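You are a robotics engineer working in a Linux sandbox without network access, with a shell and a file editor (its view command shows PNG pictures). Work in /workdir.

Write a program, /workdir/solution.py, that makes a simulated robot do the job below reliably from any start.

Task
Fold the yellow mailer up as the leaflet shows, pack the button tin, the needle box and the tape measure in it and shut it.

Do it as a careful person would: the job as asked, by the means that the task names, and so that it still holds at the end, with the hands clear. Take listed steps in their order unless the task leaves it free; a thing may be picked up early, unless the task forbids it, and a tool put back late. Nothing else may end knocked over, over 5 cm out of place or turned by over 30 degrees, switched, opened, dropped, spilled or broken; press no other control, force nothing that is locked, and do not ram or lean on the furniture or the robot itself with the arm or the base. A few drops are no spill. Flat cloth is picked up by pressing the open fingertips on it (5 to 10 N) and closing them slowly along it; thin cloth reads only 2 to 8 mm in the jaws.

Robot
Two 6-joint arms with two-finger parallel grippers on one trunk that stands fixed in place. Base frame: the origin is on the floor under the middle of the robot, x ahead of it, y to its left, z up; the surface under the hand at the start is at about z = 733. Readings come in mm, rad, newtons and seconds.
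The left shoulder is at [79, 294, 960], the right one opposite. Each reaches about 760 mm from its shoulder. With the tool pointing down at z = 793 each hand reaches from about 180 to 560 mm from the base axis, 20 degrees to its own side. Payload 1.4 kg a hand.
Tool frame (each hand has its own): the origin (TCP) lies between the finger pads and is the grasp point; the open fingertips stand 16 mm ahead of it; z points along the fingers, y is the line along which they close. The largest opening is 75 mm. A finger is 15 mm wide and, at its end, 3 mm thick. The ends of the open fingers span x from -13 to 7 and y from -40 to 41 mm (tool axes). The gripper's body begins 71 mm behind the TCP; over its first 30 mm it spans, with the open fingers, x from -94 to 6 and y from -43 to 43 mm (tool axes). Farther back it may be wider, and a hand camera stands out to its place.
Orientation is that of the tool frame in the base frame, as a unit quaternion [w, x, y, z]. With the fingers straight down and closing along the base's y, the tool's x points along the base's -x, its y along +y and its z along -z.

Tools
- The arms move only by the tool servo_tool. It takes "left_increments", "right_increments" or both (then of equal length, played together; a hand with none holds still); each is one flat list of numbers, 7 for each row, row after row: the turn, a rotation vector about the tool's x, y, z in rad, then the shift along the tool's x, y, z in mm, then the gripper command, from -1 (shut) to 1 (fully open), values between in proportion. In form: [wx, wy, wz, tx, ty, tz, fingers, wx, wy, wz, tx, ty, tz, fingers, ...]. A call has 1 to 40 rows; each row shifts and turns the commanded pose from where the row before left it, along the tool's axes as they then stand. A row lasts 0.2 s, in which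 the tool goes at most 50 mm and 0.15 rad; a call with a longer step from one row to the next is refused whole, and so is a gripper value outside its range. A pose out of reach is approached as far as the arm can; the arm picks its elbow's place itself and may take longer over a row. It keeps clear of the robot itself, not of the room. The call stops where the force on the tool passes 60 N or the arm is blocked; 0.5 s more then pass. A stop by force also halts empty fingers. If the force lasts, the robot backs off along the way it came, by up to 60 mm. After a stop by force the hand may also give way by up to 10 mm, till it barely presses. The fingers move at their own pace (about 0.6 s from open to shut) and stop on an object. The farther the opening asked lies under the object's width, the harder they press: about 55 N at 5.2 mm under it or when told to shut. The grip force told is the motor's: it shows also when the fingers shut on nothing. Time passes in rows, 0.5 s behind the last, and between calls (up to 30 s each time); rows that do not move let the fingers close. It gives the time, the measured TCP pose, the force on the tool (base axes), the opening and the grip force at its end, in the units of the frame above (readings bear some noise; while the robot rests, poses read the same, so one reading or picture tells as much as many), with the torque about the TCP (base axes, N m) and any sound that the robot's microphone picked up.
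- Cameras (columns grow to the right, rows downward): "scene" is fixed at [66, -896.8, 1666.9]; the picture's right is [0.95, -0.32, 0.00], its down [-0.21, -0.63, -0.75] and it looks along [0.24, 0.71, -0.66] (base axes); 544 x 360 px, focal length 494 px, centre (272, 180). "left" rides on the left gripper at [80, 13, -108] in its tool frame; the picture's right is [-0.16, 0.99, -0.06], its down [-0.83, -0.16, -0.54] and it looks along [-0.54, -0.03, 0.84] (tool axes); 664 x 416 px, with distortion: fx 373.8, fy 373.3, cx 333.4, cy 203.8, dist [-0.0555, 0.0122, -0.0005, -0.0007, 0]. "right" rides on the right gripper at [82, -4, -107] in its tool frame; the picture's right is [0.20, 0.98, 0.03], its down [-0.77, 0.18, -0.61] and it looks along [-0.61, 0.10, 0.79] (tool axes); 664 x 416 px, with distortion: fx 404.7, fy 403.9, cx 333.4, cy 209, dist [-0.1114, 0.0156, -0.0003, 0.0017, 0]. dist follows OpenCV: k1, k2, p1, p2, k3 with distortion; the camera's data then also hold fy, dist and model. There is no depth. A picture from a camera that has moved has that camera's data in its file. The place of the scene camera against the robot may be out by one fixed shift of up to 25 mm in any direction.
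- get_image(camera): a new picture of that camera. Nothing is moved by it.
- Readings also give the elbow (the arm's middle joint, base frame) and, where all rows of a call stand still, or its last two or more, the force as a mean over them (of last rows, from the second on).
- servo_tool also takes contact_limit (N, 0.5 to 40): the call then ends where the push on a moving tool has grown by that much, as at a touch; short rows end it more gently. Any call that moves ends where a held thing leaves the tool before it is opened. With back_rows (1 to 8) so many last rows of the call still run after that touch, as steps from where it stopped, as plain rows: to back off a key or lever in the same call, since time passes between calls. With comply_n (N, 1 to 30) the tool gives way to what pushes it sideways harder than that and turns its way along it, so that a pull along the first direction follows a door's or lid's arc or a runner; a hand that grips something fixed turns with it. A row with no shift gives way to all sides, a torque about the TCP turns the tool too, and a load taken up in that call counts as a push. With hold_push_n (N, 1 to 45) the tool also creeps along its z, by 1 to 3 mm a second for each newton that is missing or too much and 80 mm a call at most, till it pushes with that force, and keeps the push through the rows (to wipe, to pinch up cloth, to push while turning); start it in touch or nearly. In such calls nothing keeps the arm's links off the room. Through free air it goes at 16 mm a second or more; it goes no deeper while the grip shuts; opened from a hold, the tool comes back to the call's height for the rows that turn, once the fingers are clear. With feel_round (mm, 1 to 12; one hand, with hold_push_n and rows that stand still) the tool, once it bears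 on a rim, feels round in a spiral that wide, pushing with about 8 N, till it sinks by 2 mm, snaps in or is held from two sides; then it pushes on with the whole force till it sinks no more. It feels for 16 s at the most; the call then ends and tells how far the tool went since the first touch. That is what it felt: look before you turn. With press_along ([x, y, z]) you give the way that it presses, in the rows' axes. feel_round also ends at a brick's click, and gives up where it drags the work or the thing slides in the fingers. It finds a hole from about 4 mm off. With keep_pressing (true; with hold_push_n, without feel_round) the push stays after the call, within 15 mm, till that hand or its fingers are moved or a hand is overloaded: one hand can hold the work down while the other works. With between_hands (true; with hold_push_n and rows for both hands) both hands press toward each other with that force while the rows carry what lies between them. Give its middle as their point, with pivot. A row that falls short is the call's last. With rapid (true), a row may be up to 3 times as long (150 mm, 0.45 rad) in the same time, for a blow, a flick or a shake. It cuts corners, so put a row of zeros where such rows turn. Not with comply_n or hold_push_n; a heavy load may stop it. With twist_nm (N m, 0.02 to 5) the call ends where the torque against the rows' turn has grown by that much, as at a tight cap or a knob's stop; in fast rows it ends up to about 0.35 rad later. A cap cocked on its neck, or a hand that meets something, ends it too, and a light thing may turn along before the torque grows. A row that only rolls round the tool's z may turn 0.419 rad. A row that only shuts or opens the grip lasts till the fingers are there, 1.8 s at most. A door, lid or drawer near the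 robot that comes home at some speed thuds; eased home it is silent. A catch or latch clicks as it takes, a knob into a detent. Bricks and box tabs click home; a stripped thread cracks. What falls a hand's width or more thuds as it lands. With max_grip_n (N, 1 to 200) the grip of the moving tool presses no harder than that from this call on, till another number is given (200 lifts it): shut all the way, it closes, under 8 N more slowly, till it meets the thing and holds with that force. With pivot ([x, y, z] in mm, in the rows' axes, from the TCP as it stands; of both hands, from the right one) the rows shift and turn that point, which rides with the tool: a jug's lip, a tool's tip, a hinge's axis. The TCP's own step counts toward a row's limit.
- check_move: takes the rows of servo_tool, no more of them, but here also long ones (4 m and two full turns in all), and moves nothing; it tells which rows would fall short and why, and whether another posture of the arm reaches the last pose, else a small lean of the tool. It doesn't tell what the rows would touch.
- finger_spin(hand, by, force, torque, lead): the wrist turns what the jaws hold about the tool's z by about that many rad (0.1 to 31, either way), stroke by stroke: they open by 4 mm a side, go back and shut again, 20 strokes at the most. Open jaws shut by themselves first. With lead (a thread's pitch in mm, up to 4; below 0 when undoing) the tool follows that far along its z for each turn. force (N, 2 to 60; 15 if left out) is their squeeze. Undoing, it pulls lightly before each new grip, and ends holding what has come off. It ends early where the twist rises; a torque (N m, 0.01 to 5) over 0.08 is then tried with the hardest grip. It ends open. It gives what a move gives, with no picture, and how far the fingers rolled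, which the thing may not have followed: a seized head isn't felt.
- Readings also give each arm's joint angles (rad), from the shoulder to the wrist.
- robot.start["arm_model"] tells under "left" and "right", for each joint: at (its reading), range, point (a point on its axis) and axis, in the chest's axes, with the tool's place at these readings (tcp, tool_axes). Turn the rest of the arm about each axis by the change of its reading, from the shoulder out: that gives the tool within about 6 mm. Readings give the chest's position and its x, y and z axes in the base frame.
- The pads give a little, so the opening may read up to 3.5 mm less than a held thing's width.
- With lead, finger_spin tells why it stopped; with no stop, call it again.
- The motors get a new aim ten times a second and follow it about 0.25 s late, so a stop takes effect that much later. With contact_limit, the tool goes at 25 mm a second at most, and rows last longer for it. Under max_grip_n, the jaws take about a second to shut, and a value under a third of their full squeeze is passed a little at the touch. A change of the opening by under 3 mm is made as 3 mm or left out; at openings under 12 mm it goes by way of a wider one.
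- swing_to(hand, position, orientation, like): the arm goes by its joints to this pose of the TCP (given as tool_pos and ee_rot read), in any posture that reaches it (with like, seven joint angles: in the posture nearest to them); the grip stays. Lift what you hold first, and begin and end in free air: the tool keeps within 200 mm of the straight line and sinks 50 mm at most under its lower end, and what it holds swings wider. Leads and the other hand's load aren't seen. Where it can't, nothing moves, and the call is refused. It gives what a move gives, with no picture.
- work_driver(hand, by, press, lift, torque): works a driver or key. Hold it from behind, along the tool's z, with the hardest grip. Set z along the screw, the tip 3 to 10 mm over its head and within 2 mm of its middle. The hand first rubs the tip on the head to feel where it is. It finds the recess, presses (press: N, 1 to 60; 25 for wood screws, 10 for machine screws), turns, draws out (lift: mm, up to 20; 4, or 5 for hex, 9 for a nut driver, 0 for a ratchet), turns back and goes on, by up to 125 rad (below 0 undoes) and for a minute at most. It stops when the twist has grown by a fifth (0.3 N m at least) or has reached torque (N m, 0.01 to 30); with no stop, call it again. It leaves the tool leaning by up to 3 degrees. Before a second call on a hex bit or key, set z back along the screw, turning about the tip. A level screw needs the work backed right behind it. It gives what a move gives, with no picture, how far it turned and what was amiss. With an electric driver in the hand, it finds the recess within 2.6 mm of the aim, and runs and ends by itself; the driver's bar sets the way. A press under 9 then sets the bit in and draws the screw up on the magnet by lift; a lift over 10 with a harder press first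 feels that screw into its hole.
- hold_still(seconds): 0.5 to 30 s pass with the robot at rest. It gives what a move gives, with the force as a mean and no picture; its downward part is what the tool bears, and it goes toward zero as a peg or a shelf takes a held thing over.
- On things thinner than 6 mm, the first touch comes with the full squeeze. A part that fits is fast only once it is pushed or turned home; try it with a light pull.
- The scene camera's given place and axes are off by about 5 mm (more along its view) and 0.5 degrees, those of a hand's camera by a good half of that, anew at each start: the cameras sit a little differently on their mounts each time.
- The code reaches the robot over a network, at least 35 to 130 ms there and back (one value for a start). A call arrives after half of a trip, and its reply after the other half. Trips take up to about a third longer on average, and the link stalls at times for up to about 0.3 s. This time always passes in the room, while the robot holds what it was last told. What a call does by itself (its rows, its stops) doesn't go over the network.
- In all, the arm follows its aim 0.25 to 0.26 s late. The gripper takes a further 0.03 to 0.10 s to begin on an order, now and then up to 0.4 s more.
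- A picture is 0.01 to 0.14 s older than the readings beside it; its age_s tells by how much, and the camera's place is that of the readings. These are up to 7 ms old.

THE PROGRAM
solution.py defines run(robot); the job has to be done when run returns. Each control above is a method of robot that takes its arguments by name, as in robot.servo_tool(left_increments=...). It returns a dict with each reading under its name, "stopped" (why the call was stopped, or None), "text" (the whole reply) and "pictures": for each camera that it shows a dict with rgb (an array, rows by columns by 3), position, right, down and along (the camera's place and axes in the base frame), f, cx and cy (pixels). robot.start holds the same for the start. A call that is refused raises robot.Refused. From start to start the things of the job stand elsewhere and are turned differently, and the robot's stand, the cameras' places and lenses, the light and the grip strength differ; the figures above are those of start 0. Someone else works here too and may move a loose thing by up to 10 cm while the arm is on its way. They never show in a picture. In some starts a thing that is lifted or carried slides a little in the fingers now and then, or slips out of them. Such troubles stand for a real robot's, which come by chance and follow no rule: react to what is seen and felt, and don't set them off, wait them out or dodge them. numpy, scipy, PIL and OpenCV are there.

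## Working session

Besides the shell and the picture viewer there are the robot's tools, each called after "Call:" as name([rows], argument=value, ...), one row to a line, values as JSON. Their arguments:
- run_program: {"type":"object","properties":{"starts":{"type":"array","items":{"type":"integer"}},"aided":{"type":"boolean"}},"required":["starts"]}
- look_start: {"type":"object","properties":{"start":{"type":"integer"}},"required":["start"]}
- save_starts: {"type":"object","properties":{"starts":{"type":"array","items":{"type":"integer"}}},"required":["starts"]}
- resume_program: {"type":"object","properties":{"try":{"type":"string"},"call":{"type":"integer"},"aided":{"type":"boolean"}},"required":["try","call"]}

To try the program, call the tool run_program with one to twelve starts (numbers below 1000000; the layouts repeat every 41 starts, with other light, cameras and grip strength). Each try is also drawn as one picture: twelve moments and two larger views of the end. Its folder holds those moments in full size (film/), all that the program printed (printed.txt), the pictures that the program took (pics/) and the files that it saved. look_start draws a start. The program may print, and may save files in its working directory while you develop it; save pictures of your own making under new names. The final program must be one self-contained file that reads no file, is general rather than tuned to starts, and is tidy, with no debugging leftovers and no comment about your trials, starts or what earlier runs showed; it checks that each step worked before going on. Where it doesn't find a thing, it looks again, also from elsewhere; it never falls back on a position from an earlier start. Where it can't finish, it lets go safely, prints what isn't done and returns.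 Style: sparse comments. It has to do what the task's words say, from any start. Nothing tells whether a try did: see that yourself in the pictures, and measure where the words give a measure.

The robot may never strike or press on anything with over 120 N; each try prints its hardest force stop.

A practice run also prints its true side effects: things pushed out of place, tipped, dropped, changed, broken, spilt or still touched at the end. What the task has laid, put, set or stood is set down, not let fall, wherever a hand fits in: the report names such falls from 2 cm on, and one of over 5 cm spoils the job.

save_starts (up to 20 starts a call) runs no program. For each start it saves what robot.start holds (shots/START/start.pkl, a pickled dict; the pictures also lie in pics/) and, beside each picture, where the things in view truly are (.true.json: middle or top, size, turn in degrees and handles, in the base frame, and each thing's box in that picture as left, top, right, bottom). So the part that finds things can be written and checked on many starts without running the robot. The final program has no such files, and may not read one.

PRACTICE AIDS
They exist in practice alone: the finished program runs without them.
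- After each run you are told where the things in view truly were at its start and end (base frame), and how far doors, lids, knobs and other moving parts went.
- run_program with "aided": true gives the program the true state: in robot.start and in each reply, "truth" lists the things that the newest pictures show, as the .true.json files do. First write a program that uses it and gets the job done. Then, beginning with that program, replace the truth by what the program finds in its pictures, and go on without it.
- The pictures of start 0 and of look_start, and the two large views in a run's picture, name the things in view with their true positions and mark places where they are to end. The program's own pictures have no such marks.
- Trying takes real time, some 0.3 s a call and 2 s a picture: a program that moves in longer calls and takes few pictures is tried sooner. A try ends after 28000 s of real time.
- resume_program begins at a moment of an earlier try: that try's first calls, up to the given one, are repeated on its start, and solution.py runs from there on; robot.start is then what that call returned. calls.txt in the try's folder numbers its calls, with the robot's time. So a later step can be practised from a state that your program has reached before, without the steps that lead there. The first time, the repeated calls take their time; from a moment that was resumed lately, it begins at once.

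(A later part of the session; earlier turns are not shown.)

```bash
cd /workdir && cat src/kin.py src/cam.py src/arm.py src/box.py src/rig.py
```

```text
import copy
from collections import namedtuple

import cv2
import numpy as np
from scipy.optimize import least_squares
from scipy.spatial.transform import Rotation as Rot

HANDS = ('left', 'right')
SIDE = {'left': 1.0, 'right': -1.0}
DOWN = np.diag([-1.0, 1.0, -1.0])
LOW = np.array([-2.583, -1.536, 0.035, -1.536, 0.035, -2.059])
HIGH = np.array([3.019, 2.059, 3.054, 1.536, 3.107, 2.059])
FLANGE = np.array([[0.0, 0, 1], [0, 1, 0], [-1, 0, 0]])
FORE, FORE_LEAN = np.hypot(245, 60), np.arctan2(60, 245)


def vec(*a):
    return np.array(a, float)


def unit(v):
    return np.asarray(v, float) / np.linalg.norm(v)


def rx(deg):
    c, s = np.cos(np.radians(deg)), np.sin(np.radians(deg))
    return np.array([[1, 0, 0], [0, c, -s], [0, s, c]])


def ry(deg):
    c, s = np.cos(np.radians(deg)), np.sin(np.radians(deg))
    return np.array([[c, 0, s], [0, 1, 0], [-s, 0, c]])


def rz(deg):
    c, s = np.cos(np.radians(deg)), np.sin(np.radians(deg))
    return np.array([[c, -s, 0], [s, c, 0], [0, 0, 1]])


def turn(w):
    return cv2.Rodrigues(np.asarray(w, float))[0]


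def turn_of(R):
    return Rot.from_matrix(R).as_rotvec()


def from_quat(q):
    return Rot.from_quat([q[1], q[2], q[3], q[0]]).as_matrix()


def chain(hand, q):
    """Points on the six joint axes, the axes, and the tool's place and axes."""
    s, d = SIDE[hand], np.degrees(q)
    R0 = rz(-s * d[0])
    p0 = vec(60, 300 * s, 960)
    p1 = p0 + 20 * R0[:, 0]
    R1 = R0 @ ry(d[1])
    p2 = p1 + 264 * R1[:, 2]
    R2 = R1 @ ry(d[2] - 90)
    p3 = p2 + R2 @ vec(245, 0, 60)
    R3 = R2 @ ry(d[3])
    p4 = p3 + 74 * R3[:, 0]
    R4 = R3 @ rz(s * (d[4] - 90))
    R = R4 @ rx(-s * d[5]) @ FLANGE
    axes = [vec(0, 0, -s), R0[:, 1], R0[:, 1], R0[:, 1], s * R3[:, 2], -s * R4[:, 0]]
    return np.array([p0, p1, p2, p3, p4, p4]), np.array(axes), p4 + R @ vec(44, 0, 166.3), R


def solve_arm(hand, p, R):
    """Joint angles for a tool pose, and the room (rad) left to the nearest limit."""
    s = SIDE[hand]
    w = p - R @ vec(44, 0, 166.3) - vec(60, 300 * s, 960)
    yaw = np.arctan2(w[1], w[0])
    L = rz(-np.degrees(yaw)) @ R
    side, pitch = np.arcsin(np.clip(L[1, 2], -1, 1)), np.arctan2(-L[2, 2], L[0, 2])
    X = (ry(np.degrees(pitch)) @ rz(np.degrees(side))).T @ L @ FLANGE.T
    r, z = np.hypot(w[0], w[1]) - 20 - 74 * np.cos(pitch), w[2] + 74 * np.sin(pitch)
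    span = np.hypot(r, z)
    bend = np.arccos(np.clip((span ** 2 - 264 ** 2 - FORE ** 2) / (2 * 264 * FORE), -1, 1))
    q1 = np.arctan2(r, z) - np.arctan2(FORE * np.sin(bend), 264 + FORE * np.cos(bend))
    q2 = bend + FORE_LEAN
    q = vec(-s * yaw, q1, q2, pitch - q1 - q2 + np.pi / 2, np.pi / 2 + s * side,
            -s * np.arctan2(X[2, 1], X[1, 1]))
    return q, min((q - LOW).min(), (HIGH - q).min(), (264 + FORE - span) / 100)


class View:
    """A picture with its lens; p and R (columns right, down, along) are the camera's pose as told."""

    def __init__(self, pic, tint=(0.5, 1.0)):
        self.rgb = np.ascontiguousarray(pic['rgb'], np.uint8)
        self.h, self.w = self.rgb.shape[:2]
        self.f = vec(pic['f'], pic.get('fy', pic['f']))
        self.c = vec(pic['cx'] - 0.5, pic['cy'] - 0.5)
        self.dist = np.array(pic.get('dist', [0] * 5), float)
        self.p = np.array(pic['position'], float)
        self.R = Rot.from_matrix(np.array([pic['right'], pic['down'], pic['along']]).T).as_matrix()
        self.smooth = cv2.GaussianBlur(self.rgb.astype('f4'), (0, 0), 0.7)
        r, g, b = cv2.split(cv2.GaussianBlur(self.smooth, (0, 0), 0.8))
        self.card = ((b < (tint[0] + 0.2) * g - 8) & (g < 1.25 * tint[1] * r) & (g > 0.5 * tint[1] * r)).astype('f4')
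        self.free = np.ones((self.h, self.w), 'f4')
        self.hide([])

    def hide(self, solids):
        """Leaves out what these convex solids cover."""
        for corners in solids:
            X = (corners - self.p) @ self.R
            X = X[X[:, 2] > 20]
            if len(X) > 2:
                hull = cv2.convexHull(self.pixels(X)[0].astype('i4'))
                cv2.fillPoly(self.free, [hull], 0)
                cv2.polylines(self.free, [hull], True, 0, 12)
        lit = self.smooth.max(2) > 45
        self.votes = cv2.resize(np.where(self.card > 0, 1, -1.0 * lit) * self.free, None, fx=0.5, fy=0.5)

    def nudged(self, d):
        """The same picture from a camera shifted (mm) and turned (deg) in its own axes."""
        other = copy.copy(self)
        other.p, other.R = self.p + self.R @ d[:3], self.R @ turn(np.radians(d[3:]))
        return other

    def project(self, X):
        return self.pixels((X - self.p) @ self.R)

    def pixels(self, X):
        """Pixels of points in the camera's axes, and whether they lie in the picture."""
        z = np.maximum(X[..., 2], 1.0)
        x, y = X[..., 0] / z, X[..., 1] / z
        k1, k2, p1, p2, k3 = self.dist
        r2 = np.minimum(x * x + y * y, 2.0)
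        k = 1 + r2 * (k1 + r2 * (k2 + r2 * k3))
        uv = np.stack([x * k + 2 * p1 * x * y + p2 * (r2 + 2 * x * x),
                       y * k + p1 * (r2 + 2 * y * y) + 2 * p2 * x * y], -1) * self.f + self.c
        seen = (X[..., 2] > 20) & (r2 < 2) & (uv > 2).all(-1) & (uv < vec(self.w, self.h) - 3).all(-1)
        return uv, seen

    def rays(self, uv):
        K = np.array([[self.f[0], 0, self.c[0]], [0, self.f[1], self.c[1]], [0, 0, 1]])
        stop = (cv2.TERM_CRITERIA_COUNT, 20, 0)
        xy = cv2.undistortPointsIter(np.asarray(uv, float).reshape(-1, 1, 2), K, self.dist, None, None, stop)
        return np.c_[xy[:, 0], np.ones(len(xy))]


# Expected size of an arm's reading errors: joint zeros, gains and sags (deg), link lengths,
# base shift and lean, tool shift, camera shift and lean.
ERRORS = np.r_[[2.5] * 6, [0.6] * 6, [0.5] * 6, [1.5] * 3, [8] * 3, [0.8] * 3, [1] * 3, [3] * 3, [0.4] * 3]
DRAG = np.radians([0.11, 0.45, 0.42, 0.28, 0.26, 0.26])
STIFFNESS = vec(78, 78, 78, 10.5, 10.5, 10) * 1000
FLEX = vec(0.25, 0.08, 0.08, 0.07, 0.07, 0.12)


class Arm:
    """Relates what an arm's motors read to where its tool truly is."""

    def __init__(self, hand):
        self.hand = hand
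        self.errors = np.zeros(len(ERRORS))

    def terms(self, q):
        P, A, _, R = chain(self.hand, q)
        spots = np.array([(P[1] + P[2]) / 2, (P[2] + P[3]) / 2, (P[3] + P[4]) / 2,
                          P[4] + 30 * R[:, 2], P[4] + 80 * R[:, 2]])
        weight = vec(13.7, 9.8, 4.4, 3.9, 6.9) / 1000
        lever = np.array([weight[max(j - 1, 0):] @ (spots[max(j - 1, 0):] - P[j]) for j in range(6)])
        load = (lever[:, 0] * A[:, 1] - lever[:, 1] * A[:, 0]) / vec(1, 8, 6, 1, 1, 1)
        return np.array([np.ones(6), q - vec(0.6, 0.7, 1.5, 0.7, 1.57, 0), load - vec(0, 0.8, 0.8, 0, 0, 0)])

    def true(self, q, errors=None, terms=None):
        e = self.errors if errors is None else errors
        terms = self.terms(q) if terms is None else terms
        P, _, p, R = chain(self.hand, q + np.radians((e[:18].reshape(3, 6) * terms).sum(0)))
        p = p + (e[18:21] / vec(264, FORE, 74)) @ (P[2:5] - P[1:4]) + R @ e[27:30]
        B = turn(np.radians(e[24:27]))
        return B @ (p - vec(400, 0, 750)) + vec(400, 0, 750) + e[21:24], B @ R

    def joints(self, p, R):
        """The readings at which the tool truly has this pose, and the room to the limits."""
        a, A = p, R
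        for _ in range(3):
            b, B = self.true(solve_arm(self.hand, a, A)[0])
            a, A = a + p - b, R @ B.T @ A
        return solve_arm(self.hand, a, A)

    def camera(self, q, mount, errors=None, terms=None):
        e = self.errors if errors is None else errors
        p, R = self.true(q, e, terms)
        return p + R @ (mount[0] + e[30:33]), R @ turn(np.radians(e[33:])) @ mount[1]

    def solids(self, q, gap):
        """Corners of convex solids around the fingers, the hand, its camera and the links."""
        p, R = self.true(q)
        finger = np.array([(x, gap / 2 + y, z) for z, back, thick in ((16, -6, 3), (-32, -50, 20), (-58, -92, 27))
                           for x in (6, back) for y in (0, thick)])
        cube = np.array([(x, y, z) for x in (-1, 1) for y in (-1, 1) for z in (-1, 1)])
        parts = [finger, finger * (1, -1, 1), cube * (50, 50, 16) + (-44, 0, -82), cube * 15 + (88, 0, -122)]
        P = chain(self.hand, q)[0]
        ends = [*P[1:5], p + R @ vec(-44, 0, -110)]
        ball = np.r_[np.eye(3), -np.eye(3), cube / 3 ** 0.5]
        return [part @ R.T + p for part in parts] + [np.r_[a + 48 * ball, b + 44 * ball] for a, b in zip(ends, ends[1:])]


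def pattern():
    """The mailer's panels: parent, direction away from the crease, the crease's distance, outline."""
    def whole(*half):
        return [*half, *[(-x, y) for x, y in half[::-1]]]

    panels = {
        'base': (None, (0, 0), 0, whole((98.3, -59), (98.3, 59))),
        'front': ('base', (0, -1), 59, whole((4, -103.8), (8.5, -107.5), (10.5, -113.5), (95, -113.5), (95, -59))),
        'back': ('base', (0, 1), 59, whole((95, 59), (95, 114))),
        'lid': ('back', (0, 1), 114, whole((87, 114), (87, 228.7))),
        'tuck': ('lid', (0, 1), 228.7, whole((82, 228.7), (82, 257), (79.3, 267), (72, 274.3), (62, 277)))}
    ear = [(95, 62.3), (145.7, 62.3), (149, 66), (149, 95.7), (123.7, 109.7), (95, 111.7)]
    side = {
        'outer': ('base', 98.3, [(98.3, -60), (153.3, -60), (153.3, 60), (98.3, 60)]),
        'top': ('outer', 153.3, [(153.3, -56), (160.1, -56), (160.1, 56), (153.3, 56)]),
        'inner': ('top', 160.1, [(160.1, -55.7), (211.7, -53), (211.7, 53), (160.1, 55.7)]),
        'back ear': ('back', 95, ear),
        'front ear': ('front', 95, [(x, -y) for x, y in ear[::-1]]),
        'wing': ('lid', 87, [(87, 116.7), (95, 118), (105, 124.3), (116.7, 138.3), (132, 165), (132, 205.7),
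                             (87, 221.4)])}
    for hand, s in (('right', 1), ('left', -1)):
        for name, (parent, crease, outline) in side.items():
            panels[hand + ' ' + name] = (parent if parent in panels else hand + ' ' + parent, (s, 0), crease,
                                         [(s * x, y) for x, y in outline[::s]])
    return {k: (parent, vec(*u, 0), crease, np.c_[outline, np.zeros(len(outline))])
            for k, (parent, u, crease, outline) in panels.items()}


PANELS = pattern()
CREASES = [k for k in PANELS if k != 'base']
UP = vec(0, 0, 1)


def fold(angles):
    """For each panel the axes and shift that take its flat points into the mailer's frame."""
    out = {'base': (np.eye(3), vec(0, 0, 1.5))}
    for k in CREASES:
        parent, u, crease, _ = PANELS[k]
        R, t = out[parent]
        H = turn(np.radians(angles.get(k, 0.0)) * vec(u[1], -u[0], 0))
        out[k] = R @ H, t + crease * R @ (u - H @ u)
    return out


TIP = vec(0, 0, 16)


class Trouble(Exception):
    pass


class Pose:
    """Where a hand's fingertips (midway between them) are, its axes, its opening and the force it exerts."""

    def __init__(self, p, R, gap=0.0, push=(0, 0, 0)):
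        self.p, self.R, self.gap, self.push = np.array(p, float), R, float(gap), np.array(push, float)

    def moved(self, d=(0, 0, 0), gap=None, push=(0, 0, 0)):
        return Pose(self.p + d, self.R, self.gap if gap is None else gap, push)

    def toward(self, other, t):
        return Pose(self.p + t * (other.p - self.p), self.R @ turn(t * turn_of(self.R.T @ other.R)),
                    self.gap + t * (other.gap - self.gap), self.push + t * (other.push - self.push))


def stance(camera, toward=0.0, tilt=0.0):
    """Tool axes: upright with the camera at this bearing, then tilted to point toward a bearing."""
    return rz(toward) @ ry(-tilt) @ rz(camera + 180 - toward) @ DOWN


class Rig:
    """Moves both hands through true poses."""

    def __init__(self, robot):
        self.robot, self.last = robot, robot.start
        self.arm = {h: Arm(h) for h in HANDS}
        self.sent, self.aim, self.q, self.lead = {}, {}, {}, {}
        for h in HANDS:
            self.adopt(h)

    def read(self, h):
        return np.array(self.last[h + '_tool_pos']), from_quat(self.last[h + '_ee_rot'])

    def angles(self, h):
        """The joint angles, with the flex under load that the motors don't see."""
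        q = solve_arm(h, *self.read(h))[0]
        return q - FLEX * (solve_arm(h, *self.sent[h])[0] - self.lead[h] - q)

    def at(self, h):
        p, R = self.arm[h].true(self.angles(h))
        return Pose(p + R @ TIP, R, self.last[h + '_opening'])

    def force(self, h):
        return np.array(self.last[h + '_force'])

    def adopt(self, h):
        gap = self.aim[h].gap if h in self.aim else None
        self.sent[h], self.lead[h] = self.read(h), np.zeros(6)
        self.q[h], self.aim[h] = self.angles(h), self.at(h).moved(gap=gap)

    def rebase(self, h):
        p, R = self.arm[h].true(self.q[h])
        self.aim[h] = Pose(p + R @ TIP, R, self.aim[h].gap)

    def joints(self, h, pose):
        return self.arm[h].joints(pose.p - pose.R @ TIP, pose.R)

    def command(self, h, pose):
        q, room = self.joints(h, pose)
        if room < 0.005:
            raise Trouble('the %s hand cannot reach %s' % (h, pose.p.round()))
        # The command leads each joint by its friction.
        lead = self.lead[h]
        self.lead[h] = np.clip(lead + 3 * (q - self.q[h]), np.minimum(lead, -DRAG), np.maximum(lead, DRAG))
        self.lead[h] += (np.clip(self.lead[h], -DRAG, DRAG) - self.lead[h]) * np.minimum(1, 10 * abs(q - self.q[h]))
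        P, A, p, R = chain(h, q)
        wind = np.cross(A, p + R @ TIP - P) @ pose.push / STIFFNESS
        self.aim[h], self.q[h] = pose, q
        out = Pose(*chain(h, q + self.lead[h] + wind)[2:], pose.gap)
        out.q = q
        return out

    def row(self, h, pose):
        p0, R0 = self.sent[h]
        self.sent[h] = pose.p, pose.R
        return [*turn_of(R0.T @ pose.R), *(R0.T @ (pose.p - p0)), np.clip(pose.gap / 37.5 - 1, -1, 1)]

    def play(self, paths, **options):
        orders = {h: [Pose(*self.sent[h], self.aim[h].gap)] for h in paths}
        for poses in zip(*paths.values()):
            legs = {h: (orders[h][-1], self.command(h, pose)) for h, pose in zip(paths, poses)}
            n = int(max(max(np.linalg.norm(b.p - a.p) / 48, np.linalg.norm(turn_of(a.R.T @ b.R)) / 0.145)
                        for a, b in legs.values())) + 1
            for h, (a, b) in legs.items():
                orders[h] += [a.toward(b, (k + 1) / n).moved(gap=b.gap) for k in range(n)]
                for o in orders[h][-n:]:
                    o.q = b.q
        paths = {h: o[1:] for h, o in orders.items()}
        for k in range(0, len(next(iter(paths.values()))), 40):
            rows = {h + '_increments': [float(x) for pose in path[k:k + 40] for x in self.row(h, pose)]
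                    for h, path in paths.items()}
            self.last = self.robot.servo_tool(**rows, **options)
            notes = [l for l in self.last['text'].split('\n')
                     if not l.startswith(('left_', 'right_', 'left joints', 'right joints', 'chest', 't:', 'truth'))]
            if notes:
                print(notes)
            if self.last['stopped'] or 'short' in self.last['text']:
                for h in paths:
                    self.adopt(h)
                raise Trouble(str(notes))

    def go(self, ways, speed=120.0, rest=0, **options):
        """Takes each named hand through its poses, in step with the other."""
        ways = {h: [w] if isinstance(w, Pose) else list(w) for h, w in ways.items()}
        paths = {h: [self.aim[h]] for h in ways}
        for i in range(max(map(len, ways.values()))):
            legs = {h: (paths[h][-1], w[min(i, len(w) - 1)]) for h, w in ways.items()}
            n = max(max(np.linalg.norm(b.p - a.p) / (0.2 * speed), np.linalg.norm(turn_of(a.R.T @ b.R)) / 0.125,
                        abs(b.gap - a.gap) / 25, np.linalg.norm(b.push - a.push) / 4, 1) for a, b in legs.values())
            n = int(np.ceil(n - 1e-6))
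            for h, (a, b) in legs.items():
                paths[h] += [a.toward(b, (k + 1) / n) for k in range(n)]
        self.play({h: p[1:] + p[-1:] * rest for h, p in paths.items()}, **options)

    def settle(self, *hands, within=0.8):
        """Trims the commands of hands in free air till they stand where they should."""
        for _ in range(4):
            off = [h for h in hands if np.linalg.norm(self.at(h).p - self.aim[h].p) > within]
            if not off:
                return
            for h in off:
                self.lead[h] = np.clip(self.lead[h] + self.q[h] - self.angles(h), -3 * DRAG, 3 * DRAG)
            self.play({h: [self.aim[h]] for h in off})

    def give(self, h, way):
        """How far (mm) the fingertips yield to a newton along this way."""
        P, A, p, R = chain(h, self.q[h])
        return np.sum((np.cross(A, p + R @ TIP - P) @ way) ** 2 / STIFFNESS)

    def bear(self, h, steps, force=0.0, most=12.0, speed=70.0, see=None):
        """Follows (pose, way) steps against a resistance, pushing along each way as hard as it takes."""
        for i, (pose, way) in enumerate(steps + steps[-1:] * 4):
            self.go({h: pose.moved(push=pose.push + force * way)}, speed)
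            lag = (pose.p - self.at(h).p) @ way
            if see:
                see('%.1f' % force)
            if i >= len(steps) - 1 and (abs(lag) < 1.2 or force >= most):
                break
            force = np.clip(force + lag / self.give(h, way), 0, most)
        return round(float(force), 1), round(float(lag), 1)
```

```bash
cd /workdir && cat src/track.py src/sight.py src/e14.py src/dev.py lib.py
```

```text
def survey_pattern():
    """A raster that tells the panels at each millimetre of the blank, and points along all their edges."""
    raster, rows = np.zeros((600, 600), np.int32), []
    outlines = [o[:, :2].astype('f4') for *_, o in PANELS.values()]
    for i, o in enumerate(outlines):
        inside = cv2.fillPoly(np.zeros((600, 600), 'u1'), [np.round(o + 300).astype('i4')], 1)
        raster |= cv2.dilate(inside, np.ones((3, 3))).astype('i4') << i
    slot = np.array([(-2.2, -12.15), (-2.2, 12.15), (2.2, 12.15), (2.2, -12.15)])
    for i, o in [*enumerate(outlines), *[(0, slot + (x, y)) for x in (-91.5, 91.5) for y in (-30.85, 30.85)]]:
        for a, b in zip(o, np.roll(o, -1, 0)):
            n, (tx, ty) = int(np.linalg.norm(b - a) / 4), unit(b - a)
            for x, y in a + np.outer(np.arange(n) + 0.5, b - a) / max(n, 1):
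                beyond = [j for j, other in enumerate(outlines)
                          if j != i and cv2.pointPolygonTest(other, (x + ty / 2, y - tx / 2), False) > 0]
                if not (abs(x) > 211 and 18 < abs(y) < 44):
                    rows.append((x, y, 0, ty, -tx, 0, i, (beyond + [i])[0]))
    rows = np.array(rows)
    return raster, rows[:, :3], rows[:, 3:6], rows[:, 6].astype(int), rows[:, 7].astype(int)


RASTER, EDGE, OUTWARD, OWNER, BEYOND = survey_pattern()
PLACE = ('x', 'y', 'yaw')
Fit = namedtuple('Fit', 'state views cover met share')


def origin(state):
    return vec(state['x'], state['y'], state['z'])


def frames(state):
    """The axes and shifts of all panels in the base frame."""
    R, t = map(np.array, zip(*fold(state).values()))
    M = rz(state['yaw'])
    return M @ R, t @ M.T + origin(state)


def carry(panels, owner, points):
    return np.einsum('nij,nj->ni', panels[0][owner], points) + panels[1][owner]


def shown_edges(view, panels):
    """The edge points that a view shows: flat place, panel, pixel, normal, and whether card lies behind."""
    R, t = panels
    eye = np.einsum('kji,kj->ki', R, view.p - t)
    ray = eye[OWNER] - EDGE
    reach = np.linalg.norm(ray, axis=1)
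    across, face, crease = (ray * OUTWARD).sum(1), np.sign(ray[:, 2]), OWNER != BEYOND
    round_off = (abs(ray[:, 2:]) * OUTWARD - np.outer(across * face, UP)) / np.hypot(across, ray[:, 2])[:, None]
    flat = EDGE + 1.5 * np.where(crease[:, None], round_off, np.outer(face, UP))
    X = carry(panels, OWNER, flat)
    uv, ok = view.project(X)
    ok &= (abs(ray[:, 2]) > 0.06 * reach) & ~(crease & (face * eye[BEYOND, 2] > 0))
    local = (X[None] - t[:, None]) @ R
    share = eye[:, None, 2] / (eye[:, None, 2] - local[..., 2] + 1e-9)
    cell = np.clip(eye[:, None, :2] + share[..., None] * (local - eye[:, None])[..., :2] + 300.5, 0, 599).astype(int)
    k = np.arange(len(R))[:, None]
    hit = (RASTER[cell[..., 1], cell[..., 0]] >> k & 1 > 0) & (k != OWNER) & (k != BEYOND) & (share > 0)
    ok &= ~(hit & (share < 1 - 1 / reach)).any(0)
    along = view.project(carry(panels, OWNER, flat + np.cross(UP, OUTWARD)))[0] - uv
    length = np.linalg.norm(along, axis=1) + 1e-9
    ok &= length * reach > 0.3 * view.f[0]
    normal = along[:, ::-1] * (-1, 1) * (face / length)[:, None]
    return flat[ok], OWNER[ok], uv[ok], normal[ok], (hit.any(0) & (crease | (across < 0.3 * reach)))[ok]


def edge_strength(view, uv, normal, either, radius):
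    """How much each pixel along the normals looks like the card's edge."""
    steps = np.arange(-radius - 3, radius + 3.1, 0.5)
    grid = (uv[:, None] + normal[:, None] * steps[:, None]).astype('f4')
    rgb, card, free = (cv2.remap(layer, grid, None, cv2.INTER_LINEAR) for layer in (view.smooth, view.card, view.free))
    jump = rgb[:, 4:-8] - rgb[:, 8:-4]
    fits = (jump[..., 0] > jump[..., 2]) | either[:, None]
    clear = np.minimum(free[:, :-12], free[:, 12:]) > 0.99
    return np.linalg.norm(jump, axis=2) / (rgb[:, :-12, 0] + 60) * fits * clear * card[:, :-12], steps[6:-6]


def silhouette(view, panels):
    uv = np.round(view.project(carry(panels, OWNER, EDGE))[0] * 8 - 4).clip(-3e4, 3e4).astype('i4')
    mask = np.zeros(view.votes.shape, 'u1')
    for outline in np.split(uv, np.flatnonzero(np.diff(OWNER)) + 1)[:-1]:
        cv2.fillPoly(mask, [outline], 1, shift=4)
    return mask > 0


def likeness(views, state, slack):
    """Grows with the card that the model covers and with its edges that are met within slack pixels."""
    panels, total = frames(state), 0.0
    for view in views:
        total += view.votes[silhouette(view, panels)].sum() / 15
        if slack:
            _, _, uv, normal, either = shown_edges(view, panels)
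            if len(uv):
                strength, steps = edge_strength(view, uv, normal, either, slack)
                met = (np.minimum(strength / 0.12, 1) * (1 - 0.5 * (steps / slack) ** 2)).max(1)
                total += (met - 0.35 * view.free[uv[:, 1].astype(int), uv[:, 0].astype(int)]).sum()
    return total


def climb(score, x, steps):
    """Hill climbing along each axis, with ever shorter steps."""
    x, best = np.array(x, float), score(x)
    for step in steps:
        for _ in range(12):
            trials = [x + sign * step * axis for axis in np.eye(len(x)) for sign in (1, -1)]
            values = [score(trial) for trial in trials]
            if max(values) <= best:
                break
            x, best = trials[np.argmax(values)], max(values)
    return x


def search(views, state, ranges):
    """Tries each named crease through its range."""
    state = dict(state)
    for _ in range(min(len(ranges), 2)):
        for name, (low, high) in ranges.items():
            state[name] = max(np.arange(low, high + 0.1, 2.5), key=lambda a: likeness(views, {**state, name: a}, 5))
    return state


def refine(views, state, spread, wobble=(0.7, 0.25), radii=(10, 7, 5, 3, 2.5, 2.5)):
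    """Fits the named values and the cameras' poses to the edges; gives them with their covariance."""
    names = list(spread)
    prior = np.r_[list(spread.values()), np.tile(np.repeat(wobble, 3), len(views))]
    x = np.zeros(len(prior))

    def unpack(x):
        moved = {**state, **{k: state[k] + d for k, d in zip(names, x)}}
        return moved, [view.nudged(d) for view, d in zip(views, x[len(names):].reshape(-1, 6))]

    def misses(x):
        moved, cameras = unpack(x)
        panels = frames(moved)
        return np.concatenate([((cameras[i].project(carry(panels, owner, flat))[0] - goal) * normal).sum(1)
                               for i, flat, owner, goal, normal in found] + [[]])

    for radius in radii:
        moved, cameras = unpack(x)
        found, expected = [], 1
        for i, view in enumerate(cameras):
            flat, owner, uv, normal, either = shown_edges(view, frames(moved))
            if len(uv):
                strength, steps = edge_strength(view, uv, normal, either, radius)
                peak = (np.sqrt(strength) * np.exp(-0.5 * (steps / radius) ** 2))[:, 1:-1]
                peak = (peak * (strength[:, 1:-1] >= np.maximum(strength[:, 2:], strength[:, :-2]))).argmax(1) + 1
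                a, b, c = (strength[np.arange(len(uv)), peak + d] for d in (-1, 0, 1))
                ok = (b > 0.05) & (b >= np.maximum(a, c))
                goal = uv + normal * (steps[peak] + 0.25 * (c - a) / (2 * b - a - c + 1e-6))[:, None]
                found.append((i, flat[ok], owner[ok], goal[ok], normal[ok]))
                expected += view.free[uv[:, 1].astype(int), uv[:, 0].astype(int)].sum()
        miss = misses(x)
        J = np.array([(misses(x + 0.02 * axis) - miss) / 0.02 for axis in np.eye(len(x))]).T
        step = np.zeros(len(x))
        for scale in radius * vec(1, 0.6, 0.4, 0.3, 0.3):
            weight = 0.5 / (1 + ((miss + J @ step) / scale) ** 2) ** 2
            cover = np.linalg.inv((J.T * weight) @ J + np.diag(prior ** -2.0))
            step = -cover @ ((J.T * weight) @ miss + x / prior ** 2)
        x = x + step
    met = (abs(miss + J @ step) < 1.5).sum()
    return Fit(*unpack(x), cover, met, met / expected)


GRID = np.stack(np.meshgrid(np.arange(0, 1000, 4.0), np.arange(-700, 700, 4.0), 0.0, indexing='ij'), -1)[:, :, 0]


def from_above(view, layer, z):
    """A layer of a picture laid out on the grid at height z; zero where it isn't seen."""
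    uv, seen = view.project(GRID + z * UP)
    return cv2.remap(layer.astype('f4') * view.free, uv.astype('f4'), None, cv2.INTER_LINEAR) * seen


def footprint(state):
    R, t = frames(state)
    cells = np.zeros(GRID.shape[:2], 'u1')
    for k, (*_, outline) in enumerate(PANELS.values()):
        cv2.fillPoly(cells, [np.round((outline @ R[k].T + t[k] - GRID[0, 0])[:, 1::-1] / 4).astype('i4')], 1)
    return cells


def find_blank(views, z):
    votes = sum(from_above(view, 2 * view.card - 1, z) for view in views).clip(-1, 1)
    votes = cv2.copyMakeBorder(votes, 75, 75, 75, 75, cv2.BORDER_CONSTANT)
    best = []
    for yaw in range(-270, 90, 5):
        stamp = footprint(dict(x=300, y=-400, z=z, yaw=yaw))[:151, :151].astype('f4')
        _, score, _, (j, i) = cv2.minMaxLoc(cv2.matchTemplate(votes, stamp, cv2.TM_CCORR))
        best.append((score / stamp.sum(), dict(x=GRID[i, j, 0], y=GRID[i, j, 1], z=z, yaw=yaw)))
    return max(best, key=lambda b: b[0])


def fingertips(view):
    """Where the ends of the open fingers seem to lie in the tool's axes."""
    tips = []
    for side in (-39, 39):
        Y, Z = np.meshgrid(side + np.arange(-14, 14, 0.1), np.arange(30, 0, -0.1))
        uv = view.pixels((np.stack([np.full(Y.shape, 6), Y, Z], -1) - view.mount[0]) @ view.mount[1])[0]
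        patch = cv2.remap(view.rgb.max(2).astype('f4'), uv.astype('f4'), None, cv2.INTER_LINEAR)
        dark = patch < (np.percentile(patch[-60:], 5) + np.median(patch)) / 2 + 1
        _, labels, stats, _ = cv2.connectedComponentsWithStats(dark.astype('u1'))
        finger = labels == 1 + stats[1:, 4].argmax()
        row = np.argmax(finger.sum(1) >= 15)
        tips.append((6, np.average(Y[row:row + 20], weights=finger[row:row + 20] + 1e-9), Z[row, 0]))
    return tips


class Sight:
    """The hands' cameras. Pictures of the flat blank tell by how much the arms' readings are off."""

    def __init__(self, rig):
        self.rig = rig
        self.tints, self.tips = {h: [] for h in HANDS}, {h: [] for h in HANDS}
        self.fixes, self.places = [], []

    def view(self, h):
        rig = self.rig
        view = View(rig.robot.get_image(camera=h)['pictures'][h], np.median(self.tints[h] or [(0.5, 1.0)], 0))
        p, R = rig.read(h)
        view.hand, view.q, view.mount = h, rig.angles(h), (R.T @ (view.p - p), R.T @ view.R)
        for k in HANDS:
            solids = rig.arm[k].solids(rig.angles(k), rig.last[k + '_opening'])
            self.placed(view).hide(solids[:3] if k == h else solids)
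        if rig.last[h + '_opening'] > 74.5:
            self.tips[h].append(fingertips(view))
        return view

    def placed(self, view):
        view.p, view.R = self.rig.arm[view.hand].camera(view.q, view.mount)
        return view

    def fix(self, view, blank):
        """Finds where a picture was taken against the flat blank."""
        nudge = climb(lambda d: likeness([view.nudged(d * (5, 5, 5, 1, 1, 1))], blank, 0), np.zeros(6), (3, 1, 0.4))
        fit = refine([view.nudged(nudge * (5, 5, 5, 1, 1, 1))], blank, {}, (25, 4), (14, 10, 7, 5, 3, 2.5, 2.5))
        if fit.met < 60 or fit.share < 0.7:
            return False
        seen, M = fit.views[0], rz(blank['yaw'])
        noise = fit.cover + np.diag(np.repeat((0.4, 0.12), 3) ** 2)
        self.fixes.append((view.hand, view.q, view.mount, self.rig.arm[view.hand].terms(view.q), len(self.places) - 1,
                           M.T @ (seen.p - origin(blank)), M.T @ seen.R, np.linalg.inv(np.linalg.cholesky(noise))))
        r, g, b = np.median(view.smooth[::2, ::2][silhouette(seen, frames(blank)) & (view.votes != 0)], 0)
        self.tints[view.hand].append((b / g, g / r))
        return True

    def calibrate(self, blank):
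        """Fits both arms' errors and the blank's places to all fixes; gives the newest place."""
        arms, n = self.rig.arm, len(ERRORS)
        tips = {h: np.median(self.tips[h], 0) for h in HANDS}

        def misses(x):
            errors, places, out, mounts = dict(zip(HANDS, (x[:n], x[n:2 * n]))), x[2 * n + 1:].reshape(-1, 3), [], {}
            for h, q, mounts[h], terms, k, p, R, whiten in self.fixes:
                (a, A), M = arms[h].camera(q, mounts[h], errors[h], terms), rz(places[k, 2])
                D = A.T @ M @ R
                miss = whiten @ np.r_[A.T @ (M @ p + (*places[k, :2], x[2 * n]) - a),
                                      np.degrees((D - D.T)[(2, 0, 1), (1, 2, 0)]) / 2]
                out.append(miss / (1 + miss @ miss / 30) ** 0.25)
            for h, (c, _) in mounts.items():
                lean, shift = turn(np.radians(errors[h][33:])), errors[h][30:33]
                out += [1000 * (unit(lean @ (tip - c)) - unit(vec(6, y, 16) - c - shift))
                        for tip, y in zip(tips[h], (-39.5, 38.5))]
            return np.concatenate([*out, x[:2 * n] / np.tile(ERRORS, 2), (x[2 * n:] - first[2 * n:]) / 50])

        first = np.r_[arms['left'].errors, arms['right'].errors, blank['z'], np.ravel(self.places)]
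        x = least_squares(misses, first, method='lm', ftol=1e-3).x
        self.left = misses(x)
        for h, errors in zip(HANDS, (x[:n], x[n:2 * n])):
            arms[h].errors = errors
            self.rig.rebase(h)
        self.places = list(x[2 * n + 1:].reshape(-1, 3))
        return {**blank, 'z': x[2 * n], **dict(zip(PLACE, self.places[-1]))}
import pickle
SURVEY=[((140,-90,170),(-90,0,0)),((110,50,260),(-170,160,33)),((290,0,250),(-165,155,35)),((310,-80,170),(-90,0,0)),((230,60,240),(0,30,30))]
CAL=[((130,-20,130),(-90,90,15)),((110,-60,120),(-135,0,0)),((130,20,170),(-110,75,30)),((115,-40,110),(-90,90,27)),((150,60,100),(-90,180,10)),((70,60,100),(-90,180,35)),((200,0,110),(-60,160,30)),((140,20,110),(-45,0,0)),((80,40,120),(0,175,25)),((120,40,200),(-10,180,35)),((110,-40,190),(-20,130,35)),((120,-50,120),(0,100,38))]
def Q(s,p,st,gap):
    m=vec(s,1,1);M=rz(-90);return Pose(vec(400,0,735)+M@(m*p),M@(m[:,None]*stance(*st)*vec(1,s,1)),gap)
def run(robot):
    g=Rig(robot);L=[]
    for i,(p,st) in enumerate(SURVEY+CAL):
        g.go({h:Q(-SIDE[h],p,st,75 if i%2==0 else 0) for h in HANDS},200,rest=2)
        if type(robot).__name__=='Fake': robot.tell(i);continue
        for h in HANDS:
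            r=robot.get_image(camera=h);L.append(dict(cam=h,pic=r['pictures'][h],truth=r.get('truth'),sent=dict(g.sent),lead=dict(g.lead),read={k:v for k,v in g.last.items() if k not in('pictures','truth')}))
    pickle.dump(L,open('log.pkl','wb'))
np.set_printoptions(precision=1,suppress=True,linewidth=200)
import pickle,os
SHORT={'left':'L','right':'R','front':'f','back':'b','ear':'E','wall':'','outer':'out','inner':'in','top':'top','lid':'lid','wing':'W','tuck':'tuck','flap':''}
I=lambda v:'('+','.join('%d'%round(x) for x in v)+')'
class Count:
    def __init__(s,robot,n=0): s.r=robot;s.n=n;s.start=robot.start;s.Refused=robot.Refused
    def __getattr__(s,k):
        def f(**kw):
            s.n+=1
            return getattr(s.r,k)(**kw)
        return f
class Dev:
    def __init__(s,robot,start=None):
        if start is None and robot.start['t']>0: start=int(os.getcwd().split('start')[-1])
        if start is None: start=min((13,37,38),key=lambda n:np.abs(np.subtract(pickle.load(open(f'/workdir/shots/{n}/start.pkl','rb'))['left_tool_pos'],robot.start['left_tool_pos'])).sum())
        s.dry=type(robot).__name__=='Fake';s.robot=Count(robot);s.rig=g=Rig(s.robot);s.T={};s.done=[];s.log=[]
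        cal=pickle.load(open('/workdir/devcal.pkl','rb'))
        for h in HANDS: g.arm[h].errors=cal[str(start),h];g.adopt(h)
        if robot.start['t']>0:
            num=lambda k:np.array(k.split('.')[0].split('_'),float)
            f=max(['/workdir/ck/'+k for k in os.listdir('/workdir/ck') if abs(num(k)-num(s.key())).max()<3],key=os.path.getmtime)
            d=pickle.load(open(f,'rb'));s.robot.n=d.pop('n');s.done=d.pop('done',[]);s.o,s.M=d.pop('frame');s.T=d.pop('T')
            d['aim']={h:Pose(*v) for h,v in d['aim'].items()};g.__dict__.update(d)
        else:
            s.o,y={37:(vec(350,-85,739),-92),38:(vec(373,-48,728),-87.5),13:(vec(421,-17,737),-88.6)}[start];s.M=rz(y)
    def key(s): return '_'.join('%d'%round(x) for x in s.rig.last['left_tool_pos']+s.rig.last['right_tool_pos'])
    def ck(s,name):
        if s.dry: return s.robot.r.tell('<'+name+'>')
        g=s.rig;g.last=s.robot.hold_still(seconds=.5);os.makedirs('/workdir/ck',exist_ok=True)
        pickle.dump(dict(done=s.done,n=s.robot.n,frame=(s.o,s.M),T=s.T,sent=g.sent,q=g.q,lead=g.lead,aim={h:(a.p,a.R,a.gap,a.push) for h,a in g.aim.items()}),open('/workdir/ck/%s.pkl'%s.key(),'wb'))
        print('CK',name,s.robot.n)
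    def P(s,p,R,gap=0,finger=0,F=(0,0,0)): return Pose(s.o+s.M@(vec(*p)-R[:,1]*finger*(gap/2+1.5)),s.M@R,gap,s.M@vec(*F))
    def Q(s,side,p,st,gap=0,pad=(0,0,0),F=(0,0,0)):
        m=vec(side,1,1);R=stance(*st) if isinstance(st,tuple) else st
        R=m[:,None]*R*vec(1,side,1)
        return Pose(s.o+s.M@(m*p-R[:,1]*np.sign(R[:,1]@(m*pad))*gap/2),s.M@R,gap,s.M@(m*F))
    def loc(s,h,finger=0):
        a=s.rig.at(h);return s.M.T@(a.p+a.R[:,1]*finger*(a.gap/2)-s.o)
    def see(s,tag,*cams,frame=False,hands=HANDS,f=0):
        new={}
        if s.dry: return s.robot.r.w and s.robot.r.tell(tag)
        for c in cams or ('scene',):
            r=s.robot.get_image(camera=c)
            new.update({t['name']:t for t in r['truth']})
            s.log.append(dict(tag=tag,cam=c,pic=r['pictures'][c],truth=r['truth'],sent=dict(s.rig.sent),read={k:v for k,v in s.rig.last.items() if k not in('pictures','truth')}))
        old=dict(s.T);s.T.update(new)
        m=s.T['yellow mailer']
        o=' '.join('%s=%.0f'%(''.join(SHORT[w] for w in k.split()[2:]),t['now']) for k,t in sorted(new.items()) if abs(t.get('now',0)-old.get(k,{}).get('now',0))>.9)
        print(tag,'|',o,'| box',I(s.M.T@(m['centre']-s.o)),int(m['yaw']),m['tilt'],'|',*[f"{h[0]} e{I(s.M.T@(s.rig.at(h).p-s.rig.aim[h].p))} F{I(s.M.T@s.rig.force(h))} g{s.rig.last[h+'_opening']:.0f}" for h in hands])
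        if frame: s.o[:2]=m['centre'][:2];s.M=rz(m['yaw'])
        return {k[14:]:t.get('now') for k,t in s.T.items()}
    def save(s): pickle.dump(s.log,open('log.pkl','wb'))
    def step(s,f,*a):
        name=f.__name__+str(a)
        if name not in s.done:
            f(*a);s.done.append(name);s.ck(name)
import pickle,sys,time,glob
exec(''.join(open(f'src/{k}.py').read() for k in 'kin cam arm box track'.split()))
np.set_printoptions(precision=2,suppress=True,linewidth=200)
NAME={k:'yellow mailer '+{'front':'front wall','back':'back wall','tuck':'tuck flap'}.get(k,k.replace('outer','outer wall').replace('inner','inner wall').replace('top','wall top').replace('wing','lid wing')) for k in CREASES}
def draw(v,st,tag=''):
    im=v.rgb[:,:,::-1].copy();im[v.free<1]=im[v.free<1]//2+(60,0,0)
    _,_,uv,n,e=shown_edges(v,frames(st))
    for p,q,k in zip(uv,n,e): cv2.line(im,tuple((p*16).astype(int)),tuple(((p+4*q)*16).astype(int)),(255,255,0) if k else (0,0,255),1,cv2.LINE_AA,4)
    cv2.putText(im,str(tag),(3,16),0,.6,(255,255,255),2);return im
def sheet(ims,c=3,sc=1):
    ims=[cv2.resize(i,(int(664*sc),int(416*sc)),interpolation=cv2.INTER_AREA) for i in ims];ims+=[ims[0]*0]*(-len(ims)%c)
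    cv2.imwrite('pics/m.png',np.vstack([np.hstack(ims[i:i+c]) for i in range(0,len(ims),c)]))
```

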